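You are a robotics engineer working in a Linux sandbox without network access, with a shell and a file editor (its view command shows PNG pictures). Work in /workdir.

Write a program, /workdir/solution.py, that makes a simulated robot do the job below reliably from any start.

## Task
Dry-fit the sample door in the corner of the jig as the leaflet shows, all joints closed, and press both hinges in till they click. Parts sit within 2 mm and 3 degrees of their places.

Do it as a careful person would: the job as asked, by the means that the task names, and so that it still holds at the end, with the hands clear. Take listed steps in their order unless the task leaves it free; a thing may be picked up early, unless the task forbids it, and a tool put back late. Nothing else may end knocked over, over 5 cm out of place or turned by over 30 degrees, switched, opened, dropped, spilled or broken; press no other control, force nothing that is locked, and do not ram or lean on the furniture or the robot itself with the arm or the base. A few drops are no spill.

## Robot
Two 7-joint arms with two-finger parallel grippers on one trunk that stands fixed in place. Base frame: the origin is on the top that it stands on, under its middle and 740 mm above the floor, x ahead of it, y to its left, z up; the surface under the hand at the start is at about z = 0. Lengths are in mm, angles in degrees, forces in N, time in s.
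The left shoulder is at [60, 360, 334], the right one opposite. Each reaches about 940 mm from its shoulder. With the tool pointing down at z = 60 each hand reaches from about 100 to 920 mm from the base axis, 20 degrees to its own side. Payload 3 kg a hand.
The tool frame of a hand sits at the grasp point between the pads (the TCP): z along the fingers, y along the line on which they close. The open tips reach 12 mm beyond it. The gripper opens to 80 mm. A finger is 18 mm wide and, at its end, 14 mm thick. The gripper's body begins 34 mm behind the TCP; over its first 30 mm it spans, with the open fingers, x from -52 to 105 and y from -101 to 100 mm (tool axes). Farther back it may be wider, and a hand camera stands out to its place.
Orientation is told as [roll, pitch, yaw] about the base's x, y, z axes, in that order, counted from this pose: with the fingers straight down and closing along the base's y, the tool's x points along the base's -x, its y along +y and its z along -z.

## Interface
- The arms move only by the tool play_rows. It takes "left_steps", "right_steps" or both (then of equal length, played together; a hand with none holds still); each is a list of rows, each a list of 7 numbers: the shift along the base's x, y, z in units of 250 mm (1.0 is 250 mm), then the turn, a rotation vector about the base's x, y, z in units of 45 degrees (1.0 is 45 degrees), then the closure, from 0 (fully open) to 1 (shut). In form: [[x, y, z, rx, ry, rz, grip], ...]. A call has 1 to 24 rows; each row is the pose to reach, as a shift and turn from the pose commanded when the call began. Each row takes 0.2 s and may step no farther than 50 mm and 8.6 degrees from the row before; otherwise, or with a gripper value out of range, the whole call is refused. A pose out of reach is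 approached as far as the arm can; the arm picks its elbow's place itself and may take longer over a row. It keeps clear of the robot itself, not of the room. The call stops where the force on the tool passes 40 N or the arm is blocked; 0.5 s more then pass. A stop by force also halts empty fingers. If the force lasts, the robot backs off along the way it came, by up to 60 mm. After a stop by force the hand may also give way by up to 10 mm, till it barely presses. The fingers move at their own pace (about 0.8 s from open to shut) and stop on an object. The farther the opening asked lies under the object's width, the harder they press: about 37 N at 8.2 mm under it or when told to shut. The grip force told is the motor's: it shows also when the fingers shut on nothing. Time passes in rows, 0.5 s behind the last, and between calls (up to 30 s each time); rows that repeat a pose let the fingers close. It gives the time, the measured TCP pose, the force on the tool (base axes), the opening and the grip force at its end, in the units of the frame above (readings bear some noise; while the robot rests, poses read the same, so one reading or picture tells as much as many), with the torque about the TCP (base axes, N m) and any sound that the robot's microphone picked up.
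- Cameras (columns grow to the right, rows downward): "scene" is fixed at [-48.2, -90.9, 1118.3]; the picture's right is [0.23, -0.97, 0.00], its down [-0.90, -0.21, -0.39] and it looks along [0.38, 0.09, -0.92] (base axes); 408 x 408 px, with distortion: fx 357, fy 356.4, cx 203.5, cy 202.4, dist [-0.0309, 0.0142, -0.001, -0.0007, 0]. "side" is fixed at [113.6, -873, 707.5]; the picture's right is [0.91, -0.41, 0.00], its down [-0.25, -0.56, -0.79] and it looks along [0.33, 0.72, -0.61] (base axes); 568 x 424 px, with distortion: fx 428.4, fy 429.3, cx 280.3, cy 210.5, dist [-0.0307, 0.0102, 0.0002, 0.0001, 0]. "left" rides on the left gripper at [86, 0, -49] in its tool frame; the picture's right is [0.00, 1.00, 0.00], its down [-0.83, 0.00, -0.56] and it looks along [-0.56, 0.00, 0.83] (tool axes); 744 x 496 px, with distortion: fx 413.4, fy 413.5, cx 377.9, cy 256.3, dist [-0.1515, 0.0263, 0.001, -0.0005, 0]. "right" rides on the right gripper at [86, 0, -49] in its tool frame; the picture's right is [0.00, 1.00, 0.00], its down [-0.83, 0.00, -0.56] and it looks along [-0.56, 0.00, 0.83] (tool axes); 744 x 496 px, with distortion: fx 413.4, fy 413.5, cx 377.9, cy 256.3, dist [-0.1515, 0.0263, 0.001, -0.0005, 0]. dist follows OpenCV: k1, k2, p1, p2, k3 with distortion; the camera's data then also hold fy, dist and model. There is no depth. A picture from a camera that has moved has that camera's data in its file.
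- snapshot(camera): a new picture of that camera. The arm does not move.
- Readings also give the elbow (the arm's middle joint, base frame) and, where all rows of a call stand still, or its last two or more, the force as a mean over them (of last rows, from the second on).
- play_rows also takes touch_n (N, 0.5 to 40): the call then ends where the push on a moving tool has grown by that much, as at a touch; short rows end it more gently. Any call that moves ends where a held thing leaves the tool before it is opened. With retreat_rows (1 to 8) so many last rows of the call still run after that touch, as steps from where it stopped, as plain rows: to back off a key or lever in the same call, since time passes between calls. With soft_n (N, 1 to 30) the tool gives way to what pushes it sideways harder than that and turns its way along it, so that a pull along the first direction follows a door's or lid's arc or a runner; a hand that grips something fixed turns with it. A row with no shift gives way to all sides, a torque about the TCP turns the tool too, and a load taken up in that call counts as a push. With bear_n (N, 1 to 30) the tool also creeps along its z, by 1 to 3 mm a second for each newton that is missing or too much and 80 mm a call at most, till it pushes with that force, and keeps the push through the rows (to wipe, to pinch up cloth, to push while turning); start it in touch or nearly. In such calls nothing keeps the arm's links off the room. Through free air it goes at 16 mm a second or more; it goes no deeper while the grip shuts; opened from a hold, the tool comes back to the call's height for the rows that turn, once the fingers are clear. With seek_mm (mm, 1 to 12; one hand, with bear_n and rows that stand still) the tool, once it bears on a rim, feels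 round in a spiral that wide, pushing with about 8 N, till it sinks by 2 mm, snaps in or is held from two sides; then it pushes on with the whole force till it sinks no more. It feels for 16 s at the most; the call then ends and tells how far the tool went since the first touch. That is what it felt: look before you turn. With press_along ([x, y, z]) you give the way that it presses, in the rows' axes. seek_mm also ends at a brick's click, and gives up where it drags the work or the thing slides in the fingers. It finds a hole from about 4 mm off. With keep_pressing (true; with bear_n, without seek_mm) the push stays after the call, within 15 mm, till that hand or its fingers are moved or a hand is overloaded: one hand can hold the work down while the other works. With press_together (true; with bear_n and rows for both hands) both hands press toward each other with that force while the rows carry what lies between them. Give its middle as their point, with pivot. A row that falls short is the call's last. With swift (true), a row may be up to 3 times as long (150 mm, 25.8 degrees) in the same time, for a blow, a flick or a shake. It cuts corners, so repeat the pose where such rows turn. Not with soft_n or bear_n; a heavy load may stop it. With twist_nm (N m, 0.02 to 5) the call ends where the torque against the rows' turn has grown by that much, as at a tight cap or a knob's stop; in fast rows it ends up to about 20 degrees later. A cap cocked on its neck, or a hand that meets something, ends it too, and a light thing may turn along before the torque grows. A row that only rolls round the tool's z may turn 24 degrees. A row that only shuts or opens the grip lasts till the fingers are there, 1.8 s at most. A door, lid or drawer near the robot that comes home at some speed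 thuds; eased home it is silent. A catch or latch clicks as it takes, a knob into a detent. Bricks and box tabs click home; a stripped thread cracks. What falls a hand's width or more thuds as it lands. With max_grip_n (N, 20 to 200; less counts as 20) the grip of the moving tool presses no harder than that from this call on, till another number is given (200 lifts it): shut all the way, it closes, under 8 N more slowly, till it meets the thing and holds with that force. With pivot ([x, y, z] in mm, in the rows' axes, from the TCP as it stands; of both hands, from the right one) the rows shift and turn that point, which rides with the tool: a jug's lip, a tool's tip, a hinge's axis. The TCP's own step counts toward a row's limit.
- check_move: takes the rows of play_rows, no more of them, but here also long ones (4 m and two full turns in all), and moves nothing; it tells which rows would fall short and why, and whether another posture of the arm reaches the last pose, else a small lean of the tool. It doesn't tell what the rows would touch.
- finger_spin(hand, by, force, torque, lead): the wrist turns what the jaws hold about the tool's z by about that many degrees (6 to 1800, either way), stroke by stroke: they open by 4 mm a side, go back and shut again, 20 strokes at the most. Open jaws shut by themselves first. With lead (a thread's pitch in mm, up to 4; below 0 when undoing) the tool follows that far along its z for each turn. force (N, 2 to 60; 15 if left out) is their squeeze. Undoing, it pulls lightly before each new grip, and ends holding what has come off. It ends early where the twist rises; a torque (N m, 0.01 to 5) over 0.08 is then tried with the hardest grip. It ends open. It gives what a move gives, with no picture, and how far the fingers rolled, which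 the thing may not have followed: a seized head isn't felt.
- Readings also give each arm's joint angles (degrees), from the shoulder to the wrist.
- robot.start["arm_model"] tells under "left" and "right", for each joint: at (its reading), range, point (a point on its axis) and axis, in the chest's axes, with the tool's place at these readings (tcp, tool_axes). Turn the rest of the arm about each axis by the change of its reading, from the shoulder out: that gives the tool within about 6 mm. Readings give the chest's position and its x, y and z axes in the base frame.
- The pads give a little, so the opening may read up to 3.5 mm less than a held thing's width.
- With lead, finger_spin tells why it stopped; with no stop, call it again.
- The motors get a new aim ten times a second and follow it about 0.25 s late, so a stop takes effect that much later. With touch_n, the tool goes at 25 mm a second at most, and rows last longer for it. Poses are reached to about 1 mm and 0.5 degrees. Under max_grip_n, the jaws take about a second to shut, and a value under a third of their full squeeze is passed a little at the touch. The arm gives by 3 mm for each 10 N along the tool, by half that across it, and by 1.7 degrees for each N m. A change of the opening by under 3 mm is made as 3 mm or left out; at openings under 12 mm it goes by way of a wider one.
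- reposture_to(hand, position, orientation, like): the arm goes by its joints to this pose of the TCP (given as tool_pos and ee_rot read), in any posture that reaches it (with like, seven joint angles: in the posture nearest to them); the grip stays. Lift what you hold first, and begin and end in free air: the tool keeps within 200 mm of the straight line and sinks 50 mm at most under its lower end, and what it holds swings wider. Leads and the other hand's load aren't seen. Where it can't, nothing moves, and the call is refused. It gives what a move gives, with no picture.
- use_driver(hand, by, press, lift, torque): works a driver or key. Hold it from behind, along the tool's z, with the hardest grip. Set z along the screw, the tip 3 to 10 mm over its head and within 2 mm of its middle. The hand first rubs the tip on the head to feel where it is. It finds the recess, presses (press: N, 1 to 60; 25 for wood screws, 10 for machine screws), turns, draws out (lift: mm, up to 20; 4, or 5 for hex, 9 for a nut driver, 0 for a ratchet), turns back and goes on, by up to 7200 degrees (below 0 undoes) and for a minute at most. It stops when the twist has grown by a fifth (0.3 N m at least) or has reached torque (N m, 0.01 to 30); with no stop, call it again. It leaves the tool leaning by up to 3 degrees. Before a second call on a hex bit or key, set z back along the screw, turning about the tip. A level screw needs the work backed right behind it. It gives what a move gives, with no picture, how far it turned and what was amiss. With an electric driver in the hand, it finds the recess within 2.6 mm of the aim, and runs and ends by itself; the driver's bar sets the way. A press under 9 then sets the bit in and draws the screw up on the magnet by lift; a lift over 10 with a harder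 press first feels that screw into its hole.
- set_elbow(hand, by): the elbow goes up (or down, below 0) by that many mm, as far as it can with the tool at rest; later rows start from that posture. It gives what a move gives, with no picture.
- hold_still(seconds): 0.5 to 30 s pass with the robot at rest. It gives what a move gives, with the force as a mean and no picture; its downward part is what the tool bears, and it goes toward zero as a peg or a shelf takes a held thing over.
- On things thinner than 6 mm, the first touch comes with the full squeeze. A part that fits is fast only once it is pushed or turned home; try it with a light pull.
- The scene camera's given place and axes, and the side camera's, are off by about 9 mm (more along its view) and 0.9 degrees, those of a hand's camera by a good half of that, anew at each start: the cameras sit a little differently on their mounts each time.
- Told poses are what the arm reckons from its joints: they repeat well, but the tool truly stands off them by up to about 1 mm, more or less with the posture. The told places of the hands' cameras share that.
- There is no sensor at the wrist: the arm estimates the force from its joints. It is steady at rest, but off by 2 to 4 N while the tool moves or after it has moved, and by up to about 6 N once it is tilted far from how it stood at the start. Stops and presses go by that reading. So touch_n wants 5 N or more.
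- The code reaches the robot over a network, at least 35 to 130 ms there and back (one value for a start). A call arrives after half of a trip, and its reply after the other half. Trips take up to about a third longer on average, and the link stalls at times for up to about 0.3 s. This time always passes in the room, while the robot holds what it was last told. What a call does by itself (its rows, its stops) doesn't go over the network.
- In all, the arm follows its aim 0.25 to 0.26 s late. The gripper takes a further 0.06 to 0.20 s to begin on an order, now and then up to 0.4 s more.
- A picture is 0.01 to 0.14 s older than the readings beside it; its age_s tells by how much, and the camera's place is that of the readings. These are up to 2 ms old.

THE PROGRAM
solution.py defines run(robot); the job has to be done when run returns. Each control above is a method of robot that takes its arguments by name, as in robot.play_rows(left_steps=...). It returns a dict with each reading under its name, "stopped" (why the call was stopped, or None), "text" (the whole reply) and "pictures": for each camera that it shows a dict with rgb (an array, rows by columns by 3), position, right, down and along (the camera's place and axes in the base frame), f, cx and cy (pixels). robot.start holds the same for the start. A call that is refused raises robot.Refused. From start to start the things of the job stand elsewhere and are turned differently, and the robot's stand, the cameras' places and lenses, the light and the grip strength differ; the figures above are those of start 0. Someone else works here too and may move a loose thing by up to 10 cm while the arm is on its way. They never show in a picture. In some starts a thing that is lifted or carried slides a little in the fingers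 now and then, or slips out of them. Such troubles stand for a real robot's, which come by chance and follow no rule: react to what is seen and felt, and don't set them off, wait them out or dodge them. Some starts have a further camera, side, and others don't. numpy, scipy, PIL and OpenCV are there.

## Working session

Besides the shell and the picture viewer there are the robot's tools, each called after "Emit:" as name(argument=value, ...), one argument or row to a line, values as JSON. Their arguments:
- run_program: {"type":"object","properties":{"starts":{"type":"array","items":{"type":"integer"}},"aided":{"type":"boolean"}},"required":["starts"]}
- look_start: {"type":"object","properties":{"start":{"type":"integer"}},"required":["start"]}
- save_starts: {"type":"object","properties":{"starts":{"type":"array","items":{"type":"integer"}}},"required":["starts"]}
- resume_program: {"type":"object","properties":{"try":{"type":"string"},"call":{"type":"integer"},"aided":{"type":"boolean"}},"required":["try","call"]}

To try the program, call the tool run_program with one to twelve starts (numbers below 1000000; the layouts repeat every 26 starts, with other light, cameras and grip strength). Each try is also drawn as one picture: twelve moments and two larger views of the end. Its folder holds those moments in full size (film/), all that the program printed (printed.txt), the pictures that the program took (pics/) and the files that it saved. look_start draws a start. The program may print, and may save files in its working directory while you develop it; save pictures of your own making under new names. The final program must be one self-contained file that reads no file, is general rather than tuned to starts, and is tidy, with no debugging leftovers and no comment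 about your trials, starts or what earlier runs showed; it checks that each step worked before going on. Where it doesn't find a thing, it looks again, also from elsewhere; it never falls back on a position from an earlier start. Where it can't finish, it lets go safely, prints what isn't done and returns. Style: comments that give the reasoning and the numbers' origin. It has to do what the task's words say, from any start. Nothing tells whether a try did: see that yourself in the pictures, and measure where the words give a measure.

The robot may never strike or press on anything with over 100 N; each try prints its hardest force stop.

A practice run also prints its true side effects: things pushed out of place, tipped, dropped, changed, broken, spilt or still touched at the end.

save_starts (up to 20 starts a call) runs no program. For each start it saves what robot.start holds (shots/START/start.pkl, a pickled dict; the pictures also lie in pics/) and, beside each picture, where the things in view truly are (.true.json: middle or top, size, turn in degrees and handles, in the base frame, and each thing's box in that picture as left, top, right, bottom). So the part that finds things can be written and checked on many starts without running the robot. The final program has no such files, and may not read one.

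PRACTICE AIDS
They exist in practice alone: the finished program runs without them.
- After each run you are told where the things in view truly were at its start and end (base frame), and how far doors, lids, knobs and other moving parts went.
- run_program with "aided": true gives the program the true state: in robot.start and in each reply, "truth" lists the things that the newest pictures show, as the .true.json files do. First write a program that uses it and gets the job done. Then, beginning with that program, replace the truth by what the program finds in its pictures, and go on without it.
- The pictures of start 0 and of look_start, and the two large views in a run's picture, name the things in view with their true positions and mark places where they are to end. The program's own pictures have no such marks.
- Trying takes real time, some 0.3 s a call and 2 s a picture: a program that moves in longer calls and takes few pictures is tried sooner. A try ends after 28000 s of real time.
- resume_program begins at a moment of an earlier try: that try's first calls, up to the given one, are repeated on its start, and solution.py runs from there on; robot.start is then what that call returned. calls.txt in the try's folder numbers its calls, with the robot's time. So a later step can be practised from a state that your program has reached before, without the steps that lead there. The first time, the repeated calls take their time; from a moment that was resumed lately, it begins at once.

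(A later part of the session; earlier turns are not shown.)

```bash
cd /workdir; sed -n 150,420p runs/022_start124/log.txt | grep -v "^  fit \|^  best\|TEXT" | cut -c1-200
```

```text
  move r t1161 aim [234.2 151.1  38.4] d [-0.1  2.3 -0.6] F [0.1 1.3 0.2] gap 56.4 J [49, 27, 18, 136, -24, 20, -181] stopped in row 8 (right hand): the force on the tool changed by as much as  
  side not seen -1
 groove plain stile [234.5 153.2  31. ] y-90.7 t0.0 False
t1186 plain stile offset [5.95, 0.67, 0.0] yaw -0.67  t0.0
 > slide [ 0.  -0.6]
  move r t1200 aim [235.6 151.2  38.4] d [-0.1  2.  -0.4] F [-0.1  1.   0.5] gap 56.4 J [51, 26, 17, 136, -22, 20, -183] stopped in row 8 (right hand): the force on the tool changed by as much as  
  side not seen -1
 groove plain stile [235.7 152.8  31. ] y-90.1 t0.0 False
t1225 plain stile offset [7.19, 0.34, 0.0] yaw -0.05  t0.0
 > slide [ 0.  -0.6]
  move r t1238 aim [226.5 150.7  38.4] d [ 6.2  1.9 -0.3] F [15.9  7.2  4.9] gap 56.4 J [51, 27, 17, 136, -22, 20, -182]  
  TROUBLE the plain stile could not be fitted
  side not seen -1
 groove plain stile [232.6 153.4  31. ] y-91.6 t0.0 False
t1266 plain stile offset [4.07, 0.91, 0.0] yaw -1.57  t0.0
 > search
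 > take_out
  move l t1294 aim [231.7 122.1 107.1] d [0. 0. 0.] F [-0.6  0.1  0.8] gap 28.1 J [-41, 59, 90, 158, -68, 84, 20] stopped in row 6 (left hand): the held thing left the tool; the commanded p 
  TROUBLE the left hand was stopped near [232. 122. 107.]: stopped in row 6 (left hand): the held thing left the tool; the commanded pose is now the measured one
  move l t1299 aim [231.7 122.1  45.7] d [ 0.1 -0.4  0. ] F [-1.2 -0.7  3.4] gap 0.0 J [-33, 60, 76, 156, -78, 79, 24] stopped in row 23 (left hand): the force on the tool changed by as much as  
  side not seen -1
 groove plain stile [237.8 151.9  30.8] y-91.5 t1.2 False
t1322 plain stile offset [9.31, -0.65, -0.21] yaw -1.47  t1.2
 > search
 > take_out
  glide cost 7.3
  TROUBLE the left arm was stopped: stopped (left hand): the held thing left the tool; the commanded pose is now the measured one
  move l t1374 aim [142.3 -75.3  34.1] d [0. 0. 0.] F [ 0.7 -0.7  0.4] gap 0.0 J [-109, -19, 125, 163, 38, 36, -23] stopped in row 5 (left hand): the force on the tool passed its limit at 40  
 groove plain stile [135.8 -86.5  19. ] y3.2 t0.1 True
t1383 plain stile offset [-92.73, -238.97, -11.97] yaw 93.23  t0.1
 > search
  OTHER POSTURE l [-14, -2, 11, 134, 15, 72, 13] [5, -2, -8, 134, 14, 72, 14]
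  TROUBLE a rail is nowhere to be seen
t1459 plain stile offset [-92.56, -238.24, -11.97] yaw 93.34  t0.1
 > search
t1507 REVIEW (-0.4 0.8 0.1) (1.8 1.3 0.0) (0.0 0.7 -0.0) (0.0 0.2 -0.2) (-1.5 0.1 0.0) (2.0 1.4 -0.0)
 > search
 groove rail [135.1 295.6  31. ] y10.6 t0.0 True
t1518 second rail offset [6.61, 19.15, 0.0] yaw 10.60  t0.0
 > lay
t1548 second rail offset [21.05, 25.24, 0.0] yaw -0.08  t0.0
 > slide [0. 0.]
t1570 second rail offset [-0.41, -0.2, 0.0] yaw -0.14  t0.0
t1579 REVIEW (-0.6 -0.0 -0.0) (3.5 1.2 -0.6) (0.0 0.0 0.0) (0.0 0.0 0.0) (5.1 -0.0 -1.1) (-4.6 -0.0 1.7) (-0.5 0.4 -0.1)
t1582 plain stile offset [-92.7, -238.16, -11.97] yaw 93.34  t0.1
 > lay
t1621 plain stile offset [29.19, 13.41, 0.0] yaw -0.46  t0.0
 > slide [0. 0.]
t1643 plain stile offset [-0.22, 0.44, 0.0] yaw -0.04  t0.0
t1644 REVIEW (-0.2 0.0 -0.1) (0.0 0.8 -0.0) (0.0 0.0 0.0) (0.4 -0.0 0.0) (0.0 0.0 0.0) (0.0 0.0 0.0) (0.0 0.4 0.0) (-0.3 0.6 0.0)
t1646 hinge [-12.7 565.8  17.5] y-4.6 t107.5
 > stage
  gap0 r t1660 aim [-16.7 519.7  15.4] d [-0.  -0.2 -0. ] F [0.3 0.6 0.8] gap 18.1 J [9, 23, 3, 149, -10, 8, -64]  
t1682 hinge [128.9 206.8  41.8] y0.2 t107.5
 > stand_up
  gap0 r t1697 aim [128.7 147.   42.6] d [ 0.1  0.4 -0.2] F [0.9 1.8 1.9] gap 17.6 J [45, 55, 28, 86, -35, 94, -4]  
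  move r t1712 aim [142.1 296.9  98.4] d [0.2 0.2 0. ] F [-1.6  0.2  2. ] gap 17.6 J [-52, 64, 67, 158, 2, 10, -109] stopped in row 5 (right hand): the force on the tool changed by as much as  
t1722 hinge [149.9 279.2  42.5] y24.7 t0.0
 > press_in
  gap0 l t1740 aim [146.4 288.9 101.2] d [-0.3 -0.3  0. ] F [-1.  0.  0.] gap 18.1 J [-23, 49, 75, 139, -69, 52, 38]  
  TROUBLE the hinge and its bores are not clearly seen
  move l t1750 aim [ 10.5  62.5 101.1] d [-0.3  0.7  0. ] F [ 0.1 -1.2  2.2] gap 18.1 J [-66, 53, 80, 147, -75, 55, 72] stopped in row 8 (left hand): the force on the tool changed by as much as w 
t1761 hinge [22.2 64.4 42.4] y90.3 t0.1
t1764 REVIEW (-0.4 0.0 -0.0) (-0.0 0.2 -0.2) (0.0 0.0 0.0) (0.0 0.0 0.0) (0.0 0.0 0.0) (0.0 0.0 0.0) (0.0 0.0 0.0) (0.2 0.1 -0.2)
t1766 hinge [21.8 64.5 42.4] y90.2 t0.1
 > press_in
  gap0 r t1782 aim [ 10.2  65.2 101.1] d [ 0.5 -0.3 -0.1] F [-0.2  1.   0.9] gap 18.1 J [48, 39, 8, 98, -8, 44, 61]  
  TROUBLE the hinge and its bores are not clearly seen
  move r t1788 aim [ 10.3  62.6 100.9] d [-0.3 -0.5  0. ] F [-0.6  0.7  2.2] gap 18.1 J [50, 39, 7, 97, -6, 44, 59] stopped in row 9 (right hand): the force on the tool changed by as much as  
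t1795 hinge [21.5 61.2 42.2] y90.7 t0.1
t1800 REVIEW (-0.6 0.0 -0.1) (0.0 0.6 -0.1) (0.0 0.0 0.0) (0.0 0.0 0.0) (0.0 0.0 0.0) (0.0 0.0 0.0) (0.0 0.4 -0.0) (-0.3 0.5 0.0)
t1809 hinge [21.9 61.3 42.2] y90.3 t0.1
 > press_in
  gap0 r t1825 aim [  9.5  61.9 100.9] d [-0.1 -0.6  0.4] F [0.  2.  1.9] gap 18.1 J [56, 39, 0, 97, 0, 44, 55]  
  TROUBLE the hinge and its bores are not clearly seen
  move r t1831 aim [ 10.   62.5 101. ] d [-0.1 -0.4  0. ] F [-0.3  0.9  1.2] gap 18.1 J [56, 39, 0, 97, 0, 44, 56] stopped in row 9 (right hand): the force on the tool changed by as much as  
t1840 hinge [20.4 62.2 42.3] y90.0 t0.2
t1842 REVIEW (-0.6 0.0 -0.1) (0.0 0.6 0.0) (0.0 0.0 0.0) (0.0 0.0 0.0) (0.0 0.0 0.0) (0.0 0.0 0.0) (0.0 0.4 -0.0) (-0.2 0.5 0.0)
t1848 hinge [22.2 62.5 42.3] y88.9 t0.2
 > press_in
  gap0 r t1865 aim [  9.6  62.6 101. ] d [-0.  -0.1 -0.2] F [-0.7  0.9  0.7] gap 18.1 J [50, 39, 6, 97, -5, 44, 59]  
  TROUBLE the hinge and its bores are not clearly seen
  move r t1871 aim [ 10.   62.5 100.8] d [-0.6 -0.   0. ] F [-0.1  1.5 -0.2] gap 18.1 J [50, 39, 6, 97, -5, 44, 59] stopped in row 8 (right hand): the force on the tool changed by as much as  
t1879 hinge [20.3 62.3 42.1] y89.7 t0.3
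t1882 REVIEW (-0.5 0.0 0.1) (0.0 0.7 0.1) (0.0 0.0 0.0) (0.0 0.0 0.0) (0.0 0.0 0.0) (0.0 0.0 0.0) (0.0 0.5 0.1) (-0.0 1.0 0.1)
 > slide [0. 0.]
t1918 hinge [20.8 62.4 42.1] y90.0 t0.3
t1920 REVIEW (-0.6 0.0 -0.1) (0.0 0.5 0.1) (0.0 0.0 0.0) (0.0 0.0 0.0) (0.0 0.0 0.0) (0.0 0.0 0.0) (0.0 0.4 -0.0) (-0.0 0.4 0.1)
t1922 hinge [20.2 62.3 42.1] y89.8 t0.3
 > press_in
  gap0 r t1936 aim [  9.8  62.5 100.8] d [-0.3  0.3 -0.3] F [-0.1  1.7  0.6] gap 18.1 J [49, 39, 8, 97, -7, 44, 60]  
  TROUBLE the hinge and its bores are not clearly seen
  move r t1941 aim [ 10.1  62.5 100.2] d [-0.6 -0.3  0. ] F [-0.4  1.4  2.1] gap 18.1 J [49, 39, 8, 97, -7, 44, 60] stopped in row 9 (right hand): the force on the tool changed by as much as  
t1944 hinge [21.1 62.2 41.5] y89.8 t0.3
t1947 REVIEW (-0.6 0.0 -0.2) (-0.0 0.5 -0.1) (0.0 0.0 0.0) (0.0 0.0 0.0) (0.0 0.0 0.0) (0.0 0.0 0.0) (0.0 0.4 -0.1) (0.0 0.2 0.0)
t1954 hinge [20.  62.1 41.5] y90.0 t0.3
 > press_in
  gap0 r t1966 aim [  9.2  62.3 100.2] d [-0.8 -0.1 -0.4] F [ 0.3 -0.1  0.9] gap 18.1 J [48, 40, 9, 97, -8, 45, 60]  
  TROUBLE the hinge and its bores are not clearly seen
  move r t1972 aim [ 9.9 62.5 99.4] d [-1.2 -0.5  0. ] F [-1.6  0.7  1. ] gap 18.1 J [50, 39, 7, 97, -6, 44, 59] stopped in row 9 (right hand): the force on the tool changed by as much as  
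t1975 hinge [20.6 61.5 40.7] y90.4 t0.1
t1977 REVIEW (-0.5 0.0 -0.1) (0.0 0.7 -0.1) (0.0 0.0 0.0) (0.0 0.0 0.0) (0.0 0.0 0.0) (0.0 0.0 0.0) (0.0 0.4 0.0) (-0.1 0.4 0.0)
t1983 hinge [19.8 61.6 40.7] y90.5 t0.1
 > press_in
  gap0 r t1999 aim [ 9.4 61.7 99.4] d [-0.1 -0.1 -0.2] F [-1.3  0.1 -0.2] gap 18.1 J [47, 42, 8, 91, 3, 53, 51]  
  TROUBLE the hinge and its bores are not clearly seen
  move r t2004 aim [10.2 62.5 99.2] d [ 0.3 -0.3  0. ] F [-1.7  2.3  0.6] gap 18.1 J [47, 42, 8, 91, 3, 53, 51] stopped in row 9 (right hand): the force on the tool changed by as much as  
t2015 hinge [20.3 61.4 40.5] y89.8 t0.2
t2021 REVIEW (-0.2 0.0 -0.0) (-0.0 0.3 -0.1) (0.0 0.0 0.0) (0.0 0.0 0.0) (0.0 0.0 0.0) (0.0 0.0 0.0) (0.0 0.0 0.0) (0.4 0.1 -0.2)
t2027 hinge [20.6 61.5 40.5] y89.8 t0.2
 > press_in
  gap0 r t2042 aim [10.5 61.9 99.2] d [-0.2 -0.2 -0.1] F [-1.   1.8  1. ] gap 18.1 J [49, 42, 6, 91, 5, 53, 50]  
  TROUBLE the hinge and its bores are not clearly seen
  move r t2047 aim [10.6 62.6 99.1] d [-0.3 -1.   0. ] F [-1.1  1.5  0.8] gap 18.1 J [49, 42, 6, 91, 5, 53, 51] stopped in row 9 (right hand): the force on the tool changed by as much as  
t2057 hinge [20.  61.9 40.4] y90.6 t0.1
t2059 REVIEW (-0.7 9.8 -0.0) (-0.8 0.4 0.0) (0.0 0.0 0.0) (0.0 0.0 0.0) (0.0 0.0 0.0) (0.0 0.0 0.0) (0.0 0.4 -0.0) (-0.1 0.3 0.1)
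 > push 1 [ 0.  -1.2]
t2074 hinge [23.1 52.5 40.4] y90.5 t0.1
t2082 REVIEW (-0.8 -0.0 -0.0) (0.0 -0.5 0.0) (0.0 0.0 0.0) (0.0 0.0 0.0) (0.0 0.0 0.0) (0.0 0.0 0.0) (0.0 -0.1 -0.2) (0.3 -0.3 0.0)
t2084 hinge [20.6 53.  40.4] y90.5 t0.1
 > press_in
  gap0 r t2099 aim [10.2 53.1 99.1] d [ 0.2 -0.6  0. ] F [-0.3  2.   0.8] gap 18.1 J [49, 41, 9, 95, -8, 45, 60]  
  lineup [ 1.3  0.7 -2. ] [11.2 63.2 87.7] y-0.2 t178.4
  inserted [0.  0.1 2.4] r t2106 aim [11.1 63.3 90.2] d [ 0.1  0.  -0.1] F [-0.4  2.9 -0.2] gap 18.1 J [50, 40, 6, 99, -8, 41, 61]  
  move r t2110 aim [11.1 63.3 82.2] d [-0.6 -0.2  6.6] F [ 1.1  4.8 12.1] gap 18.1 J [50, 40, 6, 98, -7, 41, 60]  
  move r t2111 aim [11.1 63.3 80.2] d [-0.8 -0.3  8.5] F [ 1.4  5.8 15.1] gap 18.1 J [50, 40, 6, 98, -7, 41, 60]  
  move r t2112 aim [11.1 63.3 78.2] d [-0.9 -0.6 10.2] F [ 2.   7.2 18.6] gap 18.1 J [50, 40, 6, 98, -8, 42, 60]  
  HEARD snap t2113 [ 2.  11.4 22.2]
  move r t2113 aim [11.1 63.3 76.2] d [-1.5 -0.2 11.3] F [ 2.  11.4 22.2] gap 18.1 J [50, 40, 6, 98, -8, 41, 60]  
t2120 REVIEW (-0.4 0.5 -0.0) (-0.0 0.6 -0.0) (0.0 0.0 0.0) (0.0 0.0 0.0) (0.0 0.0 0.0) (0.0 0.0 0.0) (0.0 0.4 0.0) (-0.1 0.5 0.0)
t2129 hinge [-151.9  447.8   17.5] y77.8 t107.5
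 > stage
  gap0 r t2143 aim [-149.8  476.6   15.3] d [ 0.  -0.2 -0.1] F [0.1 2.6 0.7] gap 11.9 J [11, 35, 3, 122, -5, 22, -59]  
t2162 hinge [156.9 203.2  41.8] y1.4 t107.5
 > stand_up
  gap0 r t2175 aim [158.9 143.5  42.6] d [ 0.1  0.1 -0. ] F [-0.5  1.8  2.4] gap 17.6 J [27, 71, 59, 86, -58, 109, 10]  
t2200 hinge [109.9 279.1  42.5] y24.4 t0.0
 > press_in
  gap0 l t2213 aim [106.  289.8 101.2] d [ 0.2 -0.3 -0.6] F [ 1.2 -0.1  0.7] gap 18.1 J [28, 16, 24, 140, -14, 26, -1]  
```

```bash
cd /workdir; for s in 112 119; do echo == $s; grep -v "^  fit \|^  best\|TEXT" runs/022_start$s/log.txt | cut -c1-180 | sed -n 1,45p; ls runs/022_start$s | head -20; done; cat dev/mkres.py; cat /tmp/m3.py
```

```text
== 112
 found bored stile [130.4 -96.6  19. ] y-177.0 t0.0
 found plain stile [ 123.4 -178.6   19. ] y-0.5 t0.0
 found rail [  46.  -262.5   19. ] y-0.1 t0.0
 found rail [ 272.9 -285.2   19. ] y5.0 t0.0
 found slat [220.3 526.5  18. ] y116.3 t0.0
 found slat [ 95.4 463.4  18. ] y116.4 t0.0
 found slat [158.8 493.3  18. ] y117.5 t0.0
 found slat [283.4 556.4  18. ] y117.4 t0.0
 found hinge [-197.7  455.6   17.5] y60.7 t107.5
t122 bored stile offset [102.07, -248.19, -12.0] yaw 92.99  t0.0
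 > lay
  HEARD thud t137 [-0.5 -0.3  0.8]
  TROUBLE the left arm was stopped: stopped (left hand): the held thing left the tool; the commanded pose is now the measured one
 > search
t146 bored stile offset [88.44, -214.82, -12.0] yaw 88.41  t0.0
 > lay
  move l t155 aim [101.8 -61.7  35.3] d [-0.4 -0.1  0. ] F [-2.2  0.8  3.1] gap 59.9 J [-3, 15, 8, 153, -2, 30, 5] stopped in row 3 (left hand): the force on the tool changed by as
  TROUBLE the fingers met something on their way down
t159 bored stile offset [88.5, -214.86, -12.0] yaw 88.40  t0.0
 > lay
  move l t168 aim [ 85.8 -61.1  34.9] d [-0.2  0.2  0. ] F [-2.  -1.   2.8] gap 59.9 J [2, 15, 4, 154, 0, 23, 5] stopped in row 3 (left hand): the force on the tool changed by as m
  TROUBLE the fingers met something on their way down
t171 bored stile offset [88.13, -213.92, -12.0] yaw 88.61  t0.0
 > lay
  move l t180 aim [116.6 -61.9  36. ] d [-0.5 -0.   0. ] F [-1.7 -0.9  2.6] gap 59.9 J [-1, 16, 6, 151, 0, 37, 4] stopped in row 3 (left hand): the force on the tool changed by as 
  TROUBLE the fingers met something on their way down
t184 bored stile offset [87.98, -213.84, -12.0] yaw 88.53  t0.0
 > lay
  move l t194 aim [131.4 -62.3  35.8] d [-0.4  0.7  0. ] F [-2.1  1.1  3.8] gap 59.9 J [-18, 16, 21, 154, -8, 36, 10] stopped in row 3 (left hand): the force on the tool changed by
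  TROUBLE the fingers met something on their way down
t198 bored stile offset [88.41, -214.64, -12.0] yaw 88.44  t0.0
 > lay
  move l t207 aim [101.8 -61.7  35.4] d [-0.3  0.4  0. ] F [-1.2  1.7  2. ] gap 59.9 J [-2, 15, 7, 153, -1, 30, 5] stopped in row 3 (left hand): the force on the tool changed by as
  TROUBLE the fingers met something on their way down
t211 bored stile offset [88.38, -214.51, -12.0] yaw 88.36  t0.0
 > lay
  move l t220 aim [ 85.5 -60.9  34.7] d [ 0.2 -0.1  0. ] F [-2.4  0.5  3.5] gap 59.9 J [4, 15, 2, 154, 2, 23, 3] stopped in row 3 (left hand): the force on the tool changed by as m
  TROUBLE the fingers met something on their way down
t223 bored stile offset [87.9, -213.76, -12.0] yaw 88.41  t0.0
 > lay
  move l t232 aim [ 71.2 -60.8  35.4] d [-0.1 -0.   0. ] F [-0.4 -0.4  5.4] gap 59.9 J [1, 18, 4, 147, 0, 33, 4] stopped in row 3 (left hand): the force on the tool changed by as m
  TROUBLE the fingers met something on their way down
t236 bored stile offset [87.87, -213.78, -12.0] yaw 88.49  t0.0
 > lay
  move l t244 aim [ 85.5 -61.   35. ] d [-0.7  0.3  0. ] F [-2.1  0.5  1.1] gap 59.9 J [20, 16, -11, 154, 12, 23, -4] stopped in row 3 (left hand): the force on the tool changed by
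calls.txt
film
film.png
log.txt
pics
printed.txt
solution.py
v001.pkl
v002.pkl
v003.pkl
v004.pkl
v005.pkl
v006.pkl
v007.pkl
v008.pkl
v009.pkl
v010.pkl
v011.pkl
v012.pkl
v013.pkl
== 119
  OTHER POSTURE l [60, 1, -8, 149, 1, 31, -140] [40, 1, 12, 149, 0, 31, -139]
  OTHER POSTURE l [64, 1, -12, 148, 1, 31, -189] [39, 1, 12, 148, 0, 31, -188]
 found bored stile [163.2 -87.7  19. ] y-174.0 t0.0
 found plain stile [  76.9 -184.8   19. ] y178.2 t0.0
 found rail [  45.3 -275.    19. ] y-0.5 t0.0
 found rail [ 285.4 -299.2   19. ] y4.6 t0.0
 found slat [248.5 478.4  18. ] y74.9 t0.0
 found slat [113.7 516.3  18. ] y74.8 t0.0
 found slat [ 46.8 537.   18. ] y73.7 t0.0
 found slat [181.7 499.1  18. ] y73.7 t0.0
 found hinge [-101.1  451.4   17.5] y122.0 t107.5
 found hinge [-108.4  587.6   17.5] y72.3 t107.5
t126 bored stile offset [135.38, -239.93, -12.0] yaw 96.14  t0.0
 > lay
  move r t158 aim [ 33.  181.5  35.3] d [-0.1  0.   0. ] F [-1.1 -0.5  3.5] gap 56.7 J [43, 29, 4, 130, -5, 21, -39] stopped in row 5 (right hand): the force on the tool changed by
t164 bored stile offset [4.47, 15.14, 0.0] yaw 0.25  t0.0
 > slide [0. 0.]
t183 bored stile offset [0.08, 0.31, 0.0] yaw -0.02  t0.0
t185 REVIEW (0.0 0.2 0.0)
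 groove rail [  45.  -274.8   19. ] y179.8 t0.0 True
t194 first rail offset [-83.5, -303.27, -12.0] yaw -0.17  t0.0
 > lay
t223 first rail offset [24.25, 12.21, 0.0] yaw -0.14  t0.0
 > slide [0. 0.]
t251 first rail offset [0.01, 0.0, 0.0] yaw 0.10  t0.0
t254 REVIEW (-0.7 0.1 -0.1) (-0.3 -0.1 0.1)
t256 slat 1 offset [-21.49, 384.92, -6.6] yaw -16.40  t0.0
 > lay
  OTHER POSTURE r [51, 1, -42, 159, -31, 32, -37] [22, 1, -14, 159, -31, 32, -37]
t293 slat 1 offset [27.38, -0.24, 0.0] yaw 0.11  t0.0
 > push 0 [0. 0.]
t306 slat 1 offset [0.68, -0.43, 0.0] yaw -0.03  t0.0
t312 REVIEW (0.0 0.3 -0.1) (-0.1 0.1 -0.1) (0.8 -0.5 -0.1)
t318 slat 2 offset [5.41, 363.74, -6.6] yaw -15.10  t0.0
 > lay
t358 slat 2 offset [23.24, 0.28, 0.0] yaw -0.02  t0.0
 > push 0 [0. 0.]
t377 slat 2 offset [-0.37, 0.1, 0.0] yaw -0.19  t0.0
t379 REVIEW (-0.9 0.2 0.0) (-0.4 -0.1 0.1) (-0.0 -0.1 -0.0) (-0.9 0.0 -0.2)
t381 slat 3 offset [32.9, 346.73, -6.6] yaw -16.40  t0.0
 > lay
t433 slat 3 offset [22.79, 0.32, 0.0] yaw 0.47  t0.0
 > push 0 [0. 0.]
t450 slat 3 offset [0.5, 0.28, 0.0] yaw 0.20  t0.0
t452 REVIEW (-0.4 0.8 -0.0) (-0.3 0.8 0.1) (0.0 0.2 -0.1) (-0.0 0.3 0.0) (0.1 0.5 -0.0)
calls.txt
film
film.png
log.txt
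pics
printed.txt
solution.py
v001.pkl
v002.pkl
v003.pkl
v004.pkl
v005.pkl
v006.pkl
v007.pkl
v008.pkl
v009.pkl
v010.pkl
v011.pkl
v012.pkl
v013.pkl
import sys,pickle,glob,numpy as np
a,_,b=sys.argv[1].partition('_');n=int(sys.argv[2])
d0=glob.glob(f'/workdir/runs/{int(a):03d}_'+(f'start{b}' if b else '*'))[0]
arms={}
for f in sorted(glob.glob(d0+'/v*.pkl')):
    if int(f[-7:-4])>n: break
    d=pickle.load(open(f,'rb'));arms[d['name']]=(d['frame'][0].tolist(),d['frame'][1].tolist(),d['mount'].tolist())
am=pickle.load(open(glob.glob('/workdir/shots/0/start.pkl')[0],'rb'))['arm_model']
am={k:{'range':np.array(am[k]['range']).tolist()} for k in ('left','right')}
print('STATE=',dict(arms=arms,busy=d['name'],am=am,things=[(k,p.tolist(),R.tolist(),f) for k,p,R,f in d['things']]))
print('''
def restore(robot):
    robot.start=dict(robot.start);robot.start.setdefault('arm_model',STATE['am'])
    if 'left_ee_rot' not in robot.start: robot.start.update(robot.hold_still(seconds=0.5))
    j=Joiner(robot);K={k.name:k for k in NEEDED}
    for a in list(j.arms):
        if a.name in STATE['arms']:
            p,R,m=STATE['arms'][a.name];a.shift_frame(Pose(p,R));a.mount[:]=m
            if a.name==STATE['busy']: j.busy=a
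            if a.reply[a.name+'_gripper_force']>10: a.closure=1.0
    for k,p,R,f in STATE['things']:
        t=Thing(K[k],Pose(p,R));t.groove_known|=f;(j.fitted if f else j.loose).append(t)
    j.mark_room(j.arms[0].frame,Pose.flat(-44,157,0,90),240);j.mark_hinges()
    return j
''')
def run(robot):
    j=restore(robot);t=[t for t in j.loose if t.kind is PLAIN_STILE][0];t.pose=Pose.flat(76.5,-166.7,19,180);t.groove_known=True;j.target=t
    try: j.lay(t,STEPS[7])
    except Trouble: pass
```

```bash
cd /workdir; grep -n "line_up" runs/022_start124/log.txt | cut -c1-160; grep -h "line_up" runs/022_*/log.txt | awk '{print $1,$(NF-2),$(NF-1)}' | sort | tr '\n' ';'; cat dev/off2.py; cat /tmp/a.py
```

```text
311:  best line_up [200] [21.3 63.4 57.7] y90.0 t1.3 moved [-0.8  0.2 -1.1] s0.87 w0.71 k0.46
312:  fit line_up [200] [21.6 60.6 31. ] y90.1 t0.0 moved [-0.5 -1.9  0. ] s0.17 w0.00 k0.96 
323:  best line_up [205] [21.4 61.7 59.2] y89.7 t1.2 moved [-0.8 -0.4  0.5] s0.89 w0.80 k0.47
324:  fit line_up [205] [21.4 61.2 31. ] y89.8 t0.0 moved [-0.6 -1.4  0. ] s0.11 w0.00 k0.98 
335:  best line_up [210] [22.3 62.9 59.6] y89.6 t1.6 moved [0.  0.4 0.6] s0.87 w0.69 k0.44
336:  fit line_up [210] [21.6 61.3 31. ] y89.8 t0.0 moved [-0.1 -1.3  0. ] s0.12 w0.00 k0.60 
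345:  best line_up [215] [22.5 62.6 60. ] y89.7 t1.2 moved [ 0.1 -0.2  0.5] s0.90 w0.82 k0.47
346:  fit line_up [215] [21.7 61.2 31. ] y89.8 t0.0 moved [-0.  -1.3  0. ] s0.11 w0.00 k0.61 
358:  best line_up [223] [21.9 62.3 60.2] y90.0 t1.3 moved [0.1 0.  0.9] s0.88 w0.69 k0.45
359:  fit line_up [223] [21.7 61.1 31. ] y89.9 t0.0 moved [-0.1 -1.4  0. ] s0.13 w0.00 k0.62 
368:  best line_up [228] [21.9 61.9 61.1] y90.0 t1.0 moved [ 1.2 -0.   1.9] s0.88 w0.79 k0.43
369:  fit line_up [228] [21.7 61.2 31. ] y89.8 t0.0 moved [ 0.1 -1.3  0. ] s0.11 w0.00 k0.55 
378:  best line_up [233] [22.7 62.2 61.1] y90.3 t0.8 moved [ 1.  -0.5  2.1] s0.90 w0.83 k0.62
379:  fit line_up [233] [21.8 61.2 31. ] y90.0 t0.0 moved [-0.1 -1.4  0. ] s0.14 w0.00 k0.65 
389:  best line_up [238] [22.5 62.  61.1] y90.2 t0.9 moved [ 0.4 -0.3  2. ] s0.89 w0.75 k0.58
390:  fit line_up [238] [21.8 61.1 31. ] y89.9 t0.0 moved [-0.5 -1.4  0. ] s0.17 w0.00 k0.74 
402:  best line_up [245] [22.3 62.2 61.4] y90.0 t1.6 moved [ 0.4 -0.   2.3] s0.90 w0.71 k0.45
403:  fit line_up [245] [21.7 63.1 31. ] y89.9 t0.0 moved [0.1 0.6 0. ] s1.00 w1.00 k0.19 
421:  best line_up [253] [ 21.5 242.6  59.5] y89.7 t1.0 moved [-0.4 -0.2  0.3] s0.89 w0.81 k0.44
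422:  fit line_up [253] [ 22.3 243.5  31. ] y90.0 t0.0 moved [0.1 0.6 0. ] s1.00 w1.00 k0.21 
best s0.81 w0.70;best s0.83 w0.69;best s0.84 w0.63;best s0.84 w0.63;best s0.84 w0.68;best s0.84 w0.71;best s0.86 w0.79;best s0.87 w0.69;best s0.87 w0.69;best s0.87 w0.71;best s0.87 w0.74;best s0.87 w0.76;best s0.88 w0.56;best s0.88 w0.69;best s0.88 w0.79;best s0.88 w0.79;best s0.88 w0.81;best s0.89 w0.68;best s0.89 w0.75;best s0.89 w0.79;best s0.89 w0.80;best s0.89 w0.81;best s0.89 w0.82;best s0.90 w0.71;best s0.90 w0.82;best s0.90 w0.83;fit s0.11 w0.00;fit s0.11 w0.00;fit s0.11 w0.00;fit s0.12 w0.00;fit s0.13 w0.00;fit s0.14 w0.00;fit s0.17 w0.00;fit s0.17 w0.00;fit s0.98 w0.90;fit s0.98 w0.95;fit s1.00 w1.00;fit s1.00 w1.00;fit s1.00 w1.00;fit s1.00 w1.00;fit s1.00 w1.00;fit s1.00 w1.00;fit s1.00 w1.00;fit s1.00 w1.00;fit s1.00 w1.00;fit s1.00 w1.00;fit s1.00 w1.00;fit s1.00 w1.00;fit s1.00 w1.00;fit s1.00 w1.00;fit s1.00 w1.00;fit s1.00 w1.00;exec(open('/workdir/dev/off.py').read())
KINDS={k.name:k for k in (BORED_STILE,PLAIN_STILE,RAIL,SLAT,HINGE)}
class A: pass
def rundir(run):
    a,_,b=str(run).partition('_');return glob.glob(f'/workdir/runs/{int(a):03d}_'+(f'start{b}' if b else '*'))[0]
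def lv(run,n):
    d=pickle.load(open(rundir(run)+'/v%03d.pkl'%n,'rb'));a=A();a.frame=Pose(*d['frame']);a.mount=d['mount'];a.pose=Pose(*d['pose']);a.gap=d['gap'];a.name=d['name']
    v=View(d['pic'],a);v.things=[(KINDS[k],Pose(p,R),f) for k,p,R,f in d['things']];v.n=n;v.raw=d['pic']['rgb'];return v
def lab(im,t): return cv2.putText(im,str(t),(5,22),0,.7,(0,0,255),2)
def sheet(run,ns,cols=3,f=.7,over=True):
    vs=[lv(run,n) for n in ns];tile([lab(draw(v,[(k.shape,p) for k,p,_ in v.things] if over else [],f),v.n) for v in vs],cols)
if __name__=='__main__' and len(sys.argv)>2:
    ns=[int(x) for x in sys.argv[2].split(',')];sheet(sys.argv[1],ns,1 if len(ns)==1 else 2 if len(ns)<=4 else 3,float(sys.argv[3]) if len(sys.argv)>3 else (1 if len(ns)<=4 else .7),len(sys.argv)<5)
import sys
exec(open('/workdir/dev/off2.py').read().split("if __name__")[0])
def hitsimg(v,shape,fit,f=2.0,crop=True):
    im=cv2.resize(np.ascontiguousarray(v.raw[...,::-1]),None,fx=f,fy=f,interpolation=cv2.INTER_CUBIC)
    px=v.project(fit.pose(shape.points))
    for p,s,h in zip(px,fit.shown,fit.hits):
        if s: cv2.circle(im,tuple(((p+.5)*f-.5).round().astype(int)),1,(0,255,0) if h else (0,0,255),-1)
    if crop:
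        lo=np.maximum(0,(px.min(0)-25)*f).astype(int);hi=((px.max(0)+25)*f).astype(int);im=im[lo[1]:hi[1],lo[0]:hi[0]]
    return im
def cov(v,but): return [(Pose.flat(0,0,0,0),b) for b in JIG_BODIES[2:4]]+[(p,k.body) for k,p,f in v.things if f and p is not but]
class Sh(Shop):
    def __init__(s,v): s.fitted=[];s.loose=[];s.all=[Thing(k,p) for k,p,f in v.things];[(s.fitted if f[2] else s.loose).append(t) for t,f in zip(s.all,v.things)]
def target(v,hinge=False):
    sh=Sh(v);t=min((t for t in sh.loose if (t.kind is HINGE)==hinge),key=lambda t:np.linalg.norm(v.project(t.pose(t.kind.middle)[None])[0]-(378,280)))
    if JIG_BODIES[4].distance(vec(*t.pose.p[:2],5))<0: sh.anchor(v,t)
    return sh,t
def padtile(ims,cols):
    W=max(i.shape[1] for i in ims);H=max(i.shape[0] for i in ims);tile([np.pad(i,((0,H-i.shape[0]),(0,W-i.shape[1]),(0,0))) for i in ims],cols)
```

```bash
cd /workdir; python3 dev/off2.py 22_124 200,204,206,245 0.8; sed -n 95,150p runs/022_start124/log.txt | cut -c1-170
```

```text
 > slide [ 0.  -1.3]
  move r t819 aim [235.4 151.6  38.4] d [-0.3  1.6 -0.4] F [-0.1  1.8  0.5] gap 56.4 J [51, 26, 17, 136, -22, 20, -182] stopped in row 8 (right hand): the force on the to
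  side not seen -1
 groove plain stile [235.3 152.9  31. ] y-90.1 t0.0 False
t844 plain stile offset [6.81, 0.45, 0.0] yaw -0.12  t0.0
 > slide [ 0.  -1.3]
  move r t857 aim [235.6 151.5  38.4] d [-0.3  1.5 -0.4] F [0.4 1.  0.2] gap 56.4 J [51, 27, 17, 136, -22, 20, -182] stopped in row 8 (right hand): the force on the tool 
  side not seen -1
 groove plain stile [235.2 152.9  31. ] y-90.2 t0.0 False
t882 plain stile offset [6.74, 0.4, 0.0] yaw -0.16  t0.0
 > slide [ 0.  -1.3]
  move r t896 aim [235.2 150.4  38.4] d [-0.1  2.3 -0.7] F [-0.3  1.8  1.3] gap 56.4 J [51, 27, 17, 136, -23, 20, -182] stopped in row 8 (right hand): the force on the to
  side not seen -1
 groove plain stile [235.2 152.8  31. ] y-90.1 t0.0 False
t921 plain stile offset [6.75, 0.31, 0.0] yaw -0.15  t0.0
 > slide [ 0.  -1.3]
  move r t935 aim [235.4 150.4  38.4] d [-0.1  2.4 -0.8] F [0.7 2.7 2.4] gap 56.4 J [51, 27, 17, 136, -22, 20, -182] stopped in row 8 (right hand): the force on the tool 
  TROUBLE the plain stile could not be fitted
  side not seen -1
 groove plain stile [235.4 153.   31. ] y-90.2 t0.0 False
t960 plain stile offset [6.88, 0.51, 0.0] yaw -0.20  t0.0
t965 REVIEW (-0.2 0.7 -0.1) (-0.1 0.6 0.1) (0.0 0.0 0.0) (0.0 0.0 0.0) (0.0 0.0 0.0) (-0.0 1.1 0.0) (3.3 14.8 9.7)
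  side not seen -1
 groove plain stile [236.1 152.6  31. ] y-90.3 t0.0 False
t976 plain stile offset [7.63, 0.09, 0.0] yaw -0.30  t0.0
 > slide [0. 0.]
  move r t990 aim [235.3 151.7  38.4] d [-0.1  1.1 -0. ] F [-0.2  1.2  0.4] gap 56.4 J [51, 26, 17, 136, -22, 19, -182] stopped in row 8 (right hand): the force on the to
  side not seen -1
 groove plain stile [235.4 152.9  31. ] y-90.2 t0.0 False
t1013 plain stile offset [6.95, 0.38, 0.0] yaw -0.16  t0.0
 > slide [0. 0.]
  move r t1027 aim [226.5 151.3  38.4] d [ 5.8  0.4 -0.2] F [17.3  1.2  3. ] gap 56.4 J [50, 27, 18, 136, -23, 20, -1]  
  fit measure [107] [232.3 157.9  31.8] y-90.5 t2.1 moved [0.6 4.7 0.8] s0.77 w0.27 k1.08 
  side not seen -1
 groove plain stile [232.4 153.3  31. ] y-91.5 t0.0 False
t1046 plain stile offset [3.9, 0.84, 0.0] yaw -1.50  t0.0
 > slide [ 0.  -0.6]
  move r t1059 aim [235.2 151.1  38.4] d [-0.1  2.2 -0.2] F [ 0.5  1.8 -0.3] gap 56.4 J [49, 27, 19, 136, -25, 21, -181] stopped in row 8 (right hand): the force on the t
  OTHER POSTURE r [66, -1, -11, 147, 0, 34, -125] [45, -1, 10, 147, 0, 34, -126]
  side not seen -1
 groove plain stile [235.4 152.8  31. ] y-90.2 t0.0 False
t1084 plain stile offset [6.9, 0.32, 0.0] yaw -0.17  t0.0
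 > slide [ 0.  -0.6]
  move r t1098 aim [235.  151.1  38.4] d [-0.1  2.2 -0.8] F [-0.8 -0.4 -0.2] gap 56.4 J [48, 27, 20, 136, -26, 21, -180] stopped in row 8 (right hand): the force on the t
  best measure [115] [234.2 152.4  31. ] y-90.3 t0.0 moved [-1.5 -0.4  0. ] s0.84 w0.47 k2.01
  fit measure [115] [234.  148.1  32.7] y-92.3 t5.6 moved [-0.3 -4.3  1.7] s0.80 w0.43 k1.57 
  side not seen -1
 groove plain stile [235.7 152.8  31. ] y-90.4 t0.0 False
t1119 plain stile offset [7.23, 0.26, 0.0] yaw -0.41  t0.0
 > slide [ 0.  -0.6]
  move r t1130 aim [226.5 150.7  38.4] d [ 5.6  0.1 -0.3] F [16.4  2.1  1.3] gap 56.4 J [51, 27, 17, 136, -22, 20, -2]  
  side not seen -1
 groove plain stile [232.8 153.4  31. ] y-91.6 t0.0 False
t1147 plain stile offset [4.28, 0.9, 0.0] yaw -1.60  t0.0
 > slide [ 0.  -0.6]
  move r t1161 aim [234.2 151.1  38.4] d [-0.1  2.3 -0.6] F [0.1 1.3 0.2] gap 56.4 J [49, 27, 18, 136, -24, 20, -181] stopped in row 8 (right hand): the force on the tool
```

View /tmp/l.png

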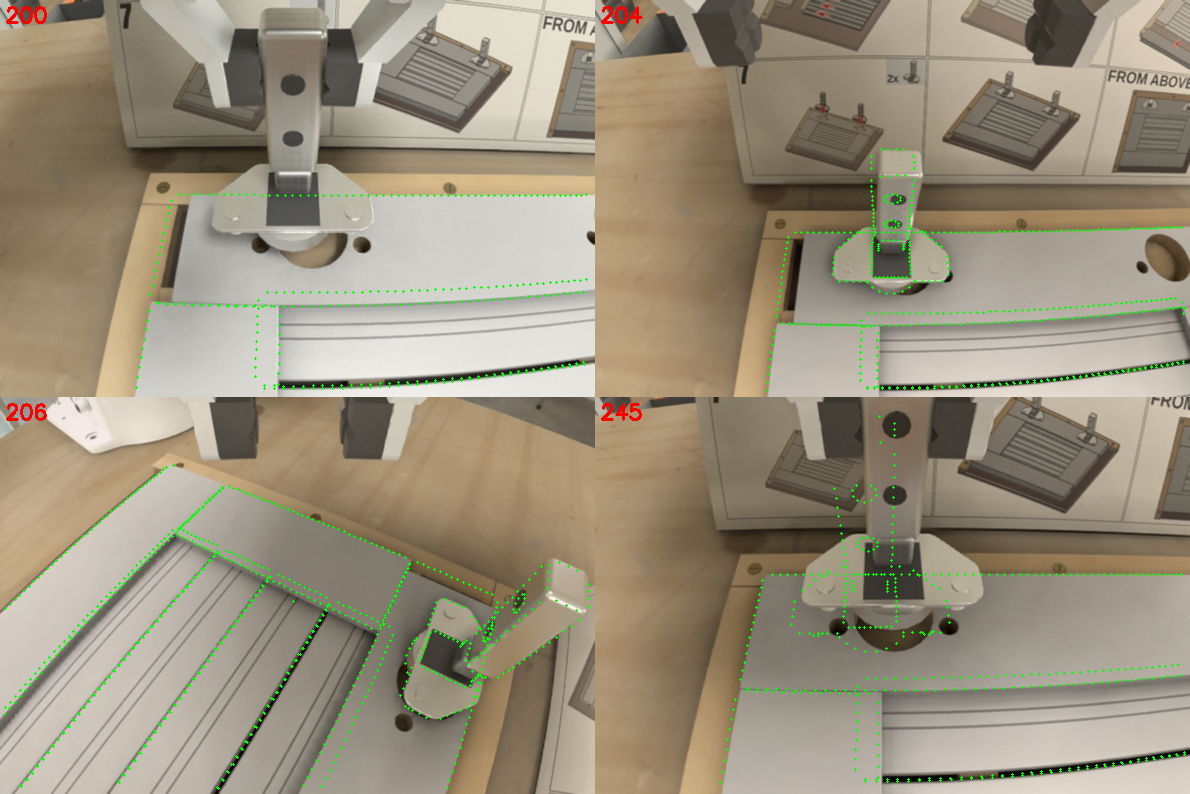

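```bash
cd /workdir; sed -n 40,95p runs/022_start124/log.txt | cut -c1-210
```

```text
t390 slat 2 offset [0.17, 0.05, 0.0] yaw 0.14  t0.0
t392 REVIEW (-0.4 0.3 -0.1) (0.0 0.1 -0.1) (0.0 0.7 -0.0) (-0.1 -0.0 0.3)
t394 slat 3 offset [77.61, 321.35, -6.6] yaw 2.34  t0.0
 > lay
  OTHER POSTURE l [42, 0, 2, 150, 2, 48, -1] [67, 0, -23, 150, 2, 48, -1]
t442 slat 3 offset [23.37, -0.31, 0.0] yaw 0.06  t0.0
 > push 0 [0. 0.]
t461 slat 3 offset [-0.26, -0.41, 0.0] yaw 0.09  t0.0
t462 REVIEW (-0.6 0.3 -0.1) (-0.1 0.1 -0.1) (-0.0 0.7 0.1) (-0.0 0.0 0.2) (0.0 -0.4 0.2)
t464 slat 4 offset [107.4, 322.81, -6.6] yaw 3.55  t0.0
 > lay
  move l t487 aim [301.4 396.8  24.6] d [ 0.3 -0.6  0. ] F [0.4 0.7 2.9] gap 47.8 J [38, 37, 36, 130, -49, 27, -152] stopped in row 3 (left hand): the force on the tool changed by as much as w 
  TROUBLE the fingers met something on their way down
t499 slat 4 offset [108.02, 322.94, -6.6] yaw 3.46  t0.0
t502 REVIEW (-0.4 0.4 -0.0) (0.1 0.4 0.1) (-0.0 0.8 0.0) (-0.0 0.1 0.1) (0.0 -0.4 0.1)
t504 slat 4 offset [108.47, 323.09, -6.6] yaw 3.49  t0.0
 > lay
  best measure [56] [207.6 152.6  24.6] y-89.7 t0.0 moved [-0.6 -0.5  0. ] s0.70 w0.29 k0.90
t548 slat 4 offset [18.96, 1.51, -2.15] yaw 0.14  t1.1
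 > push 0 [0. 0.]
t566 slat 4 offset [-0.28, 1.07, 0.0] yaw 0.28  t0.0
t568 REVIEW (-0.7 0.4 -0.0) (-0.7 0.1 -0.1) (-0.0 0.9 0.0) (-0.0 0.1 0.3) (0.0 -0.3 0.2) (-0.6 1.1 0.4)
 groove rail [ 239.1 -279.1   19. ] y175.1 t0.0 True
t576 second rail offset [110.63, -555.65, -12.0] yaw 175.11  t0.0
 > lay
  glide cost 36.5
  REFUSED l [-12, 20, 62, 152, 114, -29, -56] [-28, -3, 84, 155, 86, -5, -21] own 23 room 164 it found no way there; nothing moved
  REFUSED l [-12, 20, 62, 152, 114, -29, -56] [-44, -26, 107, 158, 57, 18, 15] own 17 room 110 it found no way there; nothing moved
  REFUSED l [-12, 20, 62, 152, 114, -29, -56] [-78, -19, 140, 145, 11, 16, 55] own 33 room 104 it found no way there; nothing moved
  REFUSED l [-12, 20, 62, 152, 114, -29, -56] [10, 18, 43, 148, 71, -9, -12] own 88 room 105 it found no way there; nothing moved
  REFUSED l [-12, 20, 62, 152, 114, -29, -56] [32, 16, 25, 143, 28, 11, 31] own 126 room 118 it found no way there; nothing moved
t635 second rail offset [22.47, 25.29, 0.0] yaw -0.59  t0.0
 > slide [0. 0.]
t657 second rail offset [-0.0, -0.48, 0.0] yaw -0.10  t0.0
t660 REVIEW (-0.7 -0.0 -0.0) (-0.4 0.2 0.0) (0.0 0.0 0.0) (0.0 0.0 0.0) (0.0 0.0 0.0) (-0.6 0.7 0.5) (-0.5 -0.1 -0.0)
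  best measure [68] [ 165.  -178.6   19. ] y2.1 t0.0 moved [ 0.  -0.1  0. ] s0.85 w0.85 k63.25
 groove plain stile [ 165.  -178.5   19. ] y-177.9 t0.0 True
t669 plain stile offset [-63.47, -331.01, -12.0] yaw -87.93  t0.0
 > lay
  glide cost 14.4
t710 plain stile offset [28.5, 12.87, 0.0] yaw 0.04  t0.0
 > slide [0. 0.]
  move r t730 aim [226.5 151.3  38.4] d [5.6 0.3 0.2] F [13.7  2.6  1.8] gap 56.4 J [10, 46, 54, 131, -66, 39, 26]  
t739 plain stile offset [3.93, 0.98, 0.0] yaw -1.53  t0.0
 > slide [ 0.  -0.7]
  move r t750 aim [226.5 150.6  38.4] d [ 5.7  0.9 -0.3] F [15.8  2.   3. ] gap 56.4 J [52, 27, 16, 136, -21, 20, -3]  
  fit measure [75] [232.  157.6  31.6] y-90.4 t1.7 moved [0.4 4.5 0.6] s0.81 w0.44 k0.98 
  side not seen -1
 groove plain stile [232.4 153.4  31. ] y-91.5 t0.0 False
t769 plain stile offset [3.92, 0.91, 0.0] yaw -1.52  t0.0
 > slide [ 0.  -1.3]
  move r t782 aim [235.3 151.5  38.4] d [-0.1  0.8 -0.2] F [-0.4  1.1 -1. ] gap 56.4 J [51, 27, 18, 136, -23, 20, -182] stopped in row 8 (right hand): the force on the tool changed by as much as  
  side not seen -1
 groove plain stile [235.2 152.9  31. ] y-90.1 t0.0 False
t806 plain stile offset [6.73, 0.35, 0.0] yaw -0.15  t0.0
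 > slide [ 0.  -1.3]
```

```bash
cd /workdir; python3 dev/off2.py 22_124 67,72,73,74 0.85 x
```

```text
(no output)
```

View /tmp/l.png

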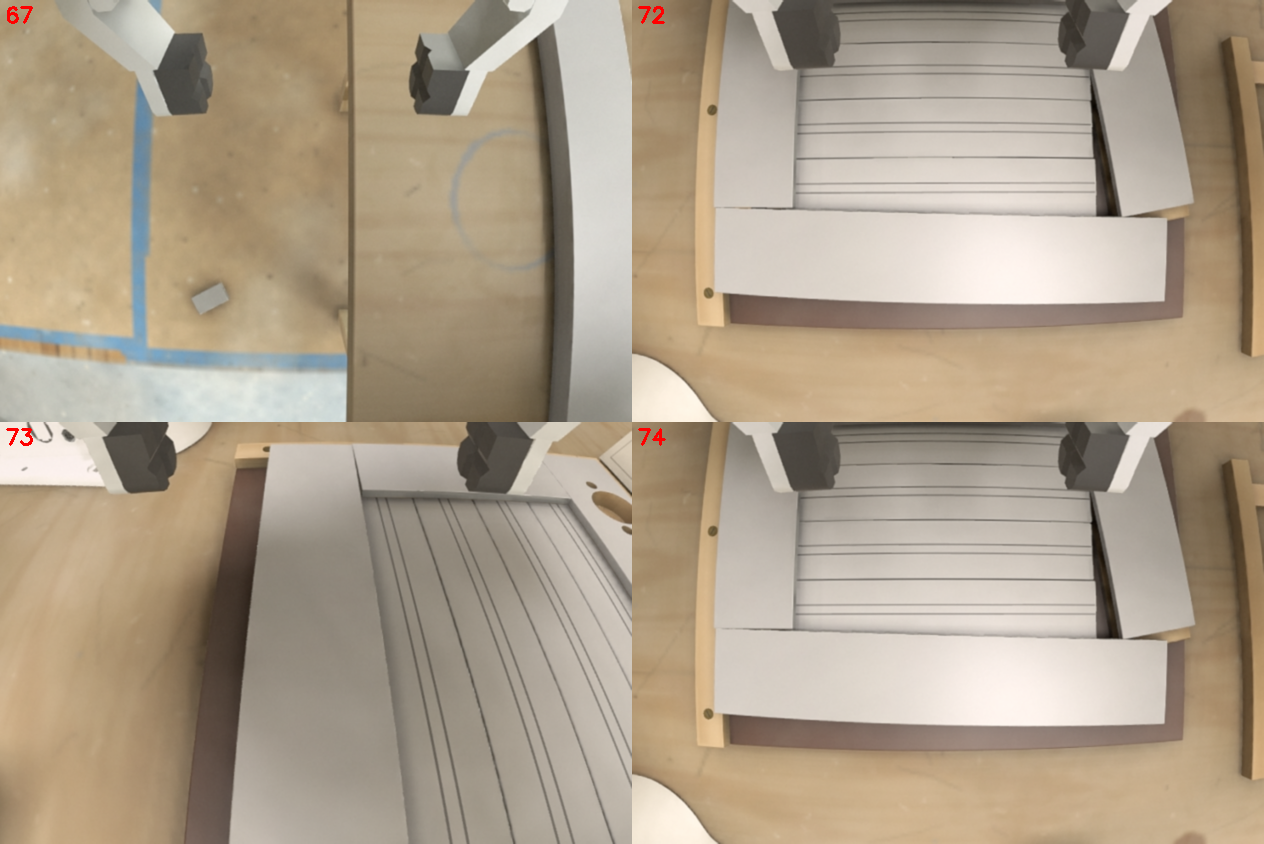

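```bash
cd /workdir; python3 dev/off2.py 22_124 65,69,70,71 0.85 x; grep -n "" runs/022_start124/calls.txt | awk -F'[ :]+' '1' | sed -n 1,3p; grep -n " 69[0-9]\.\| 7[0-3][0-9]\." runs/022_start124/calls.txt | cut -c1-200 | head -40
```

```text
1:1 1.2 s play_rows
2:2 2.2 s play_rows
3:3 4.6 s reposture_to
451:451 691.5 s reposture_to
452:452 693.2 s reposture_to
453:453 694.9 s reposture_to
454:454 696.4 s reposture_to
455:455 697.9 s play_rows
456:456 699.3 s play_rows
457:457 700.9 s play_rows
458:458 702.0 s play_rows
459:459 702.8 s play_rows
460:460 703.8 s play_rows
461:461 705.8 s reposture_to
462:462 707.2 s reposture_to
463:463 708.9 s reposture_to
464:464 710.5 s reposture_to
465:465 710.6 s snapshot
466:466 712.8 s reposture_to
467:467 714.7 s reposture_to
468:468 717.5 s reposture_to
469:469 719.5 s reposture_to
470:470 721.6 s play_rows
471:471 721.6 s snapshot
472:472 723.1 s play_rows
473:473 724.5 s play_rows
474:474 726.4 s play_rows
475:475 727.9 s play_rows
476:476 730.3 s play_rows
477:477 731.9 s play_rows
478:478 732.7 s play_rows
479:479 733.6 s play_rows
480:480 735.6 s reposture_to
481:481 737.2 s reposture_to
482:482 738.7 s reposture_to
483:483 738.8 s snapshot
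```

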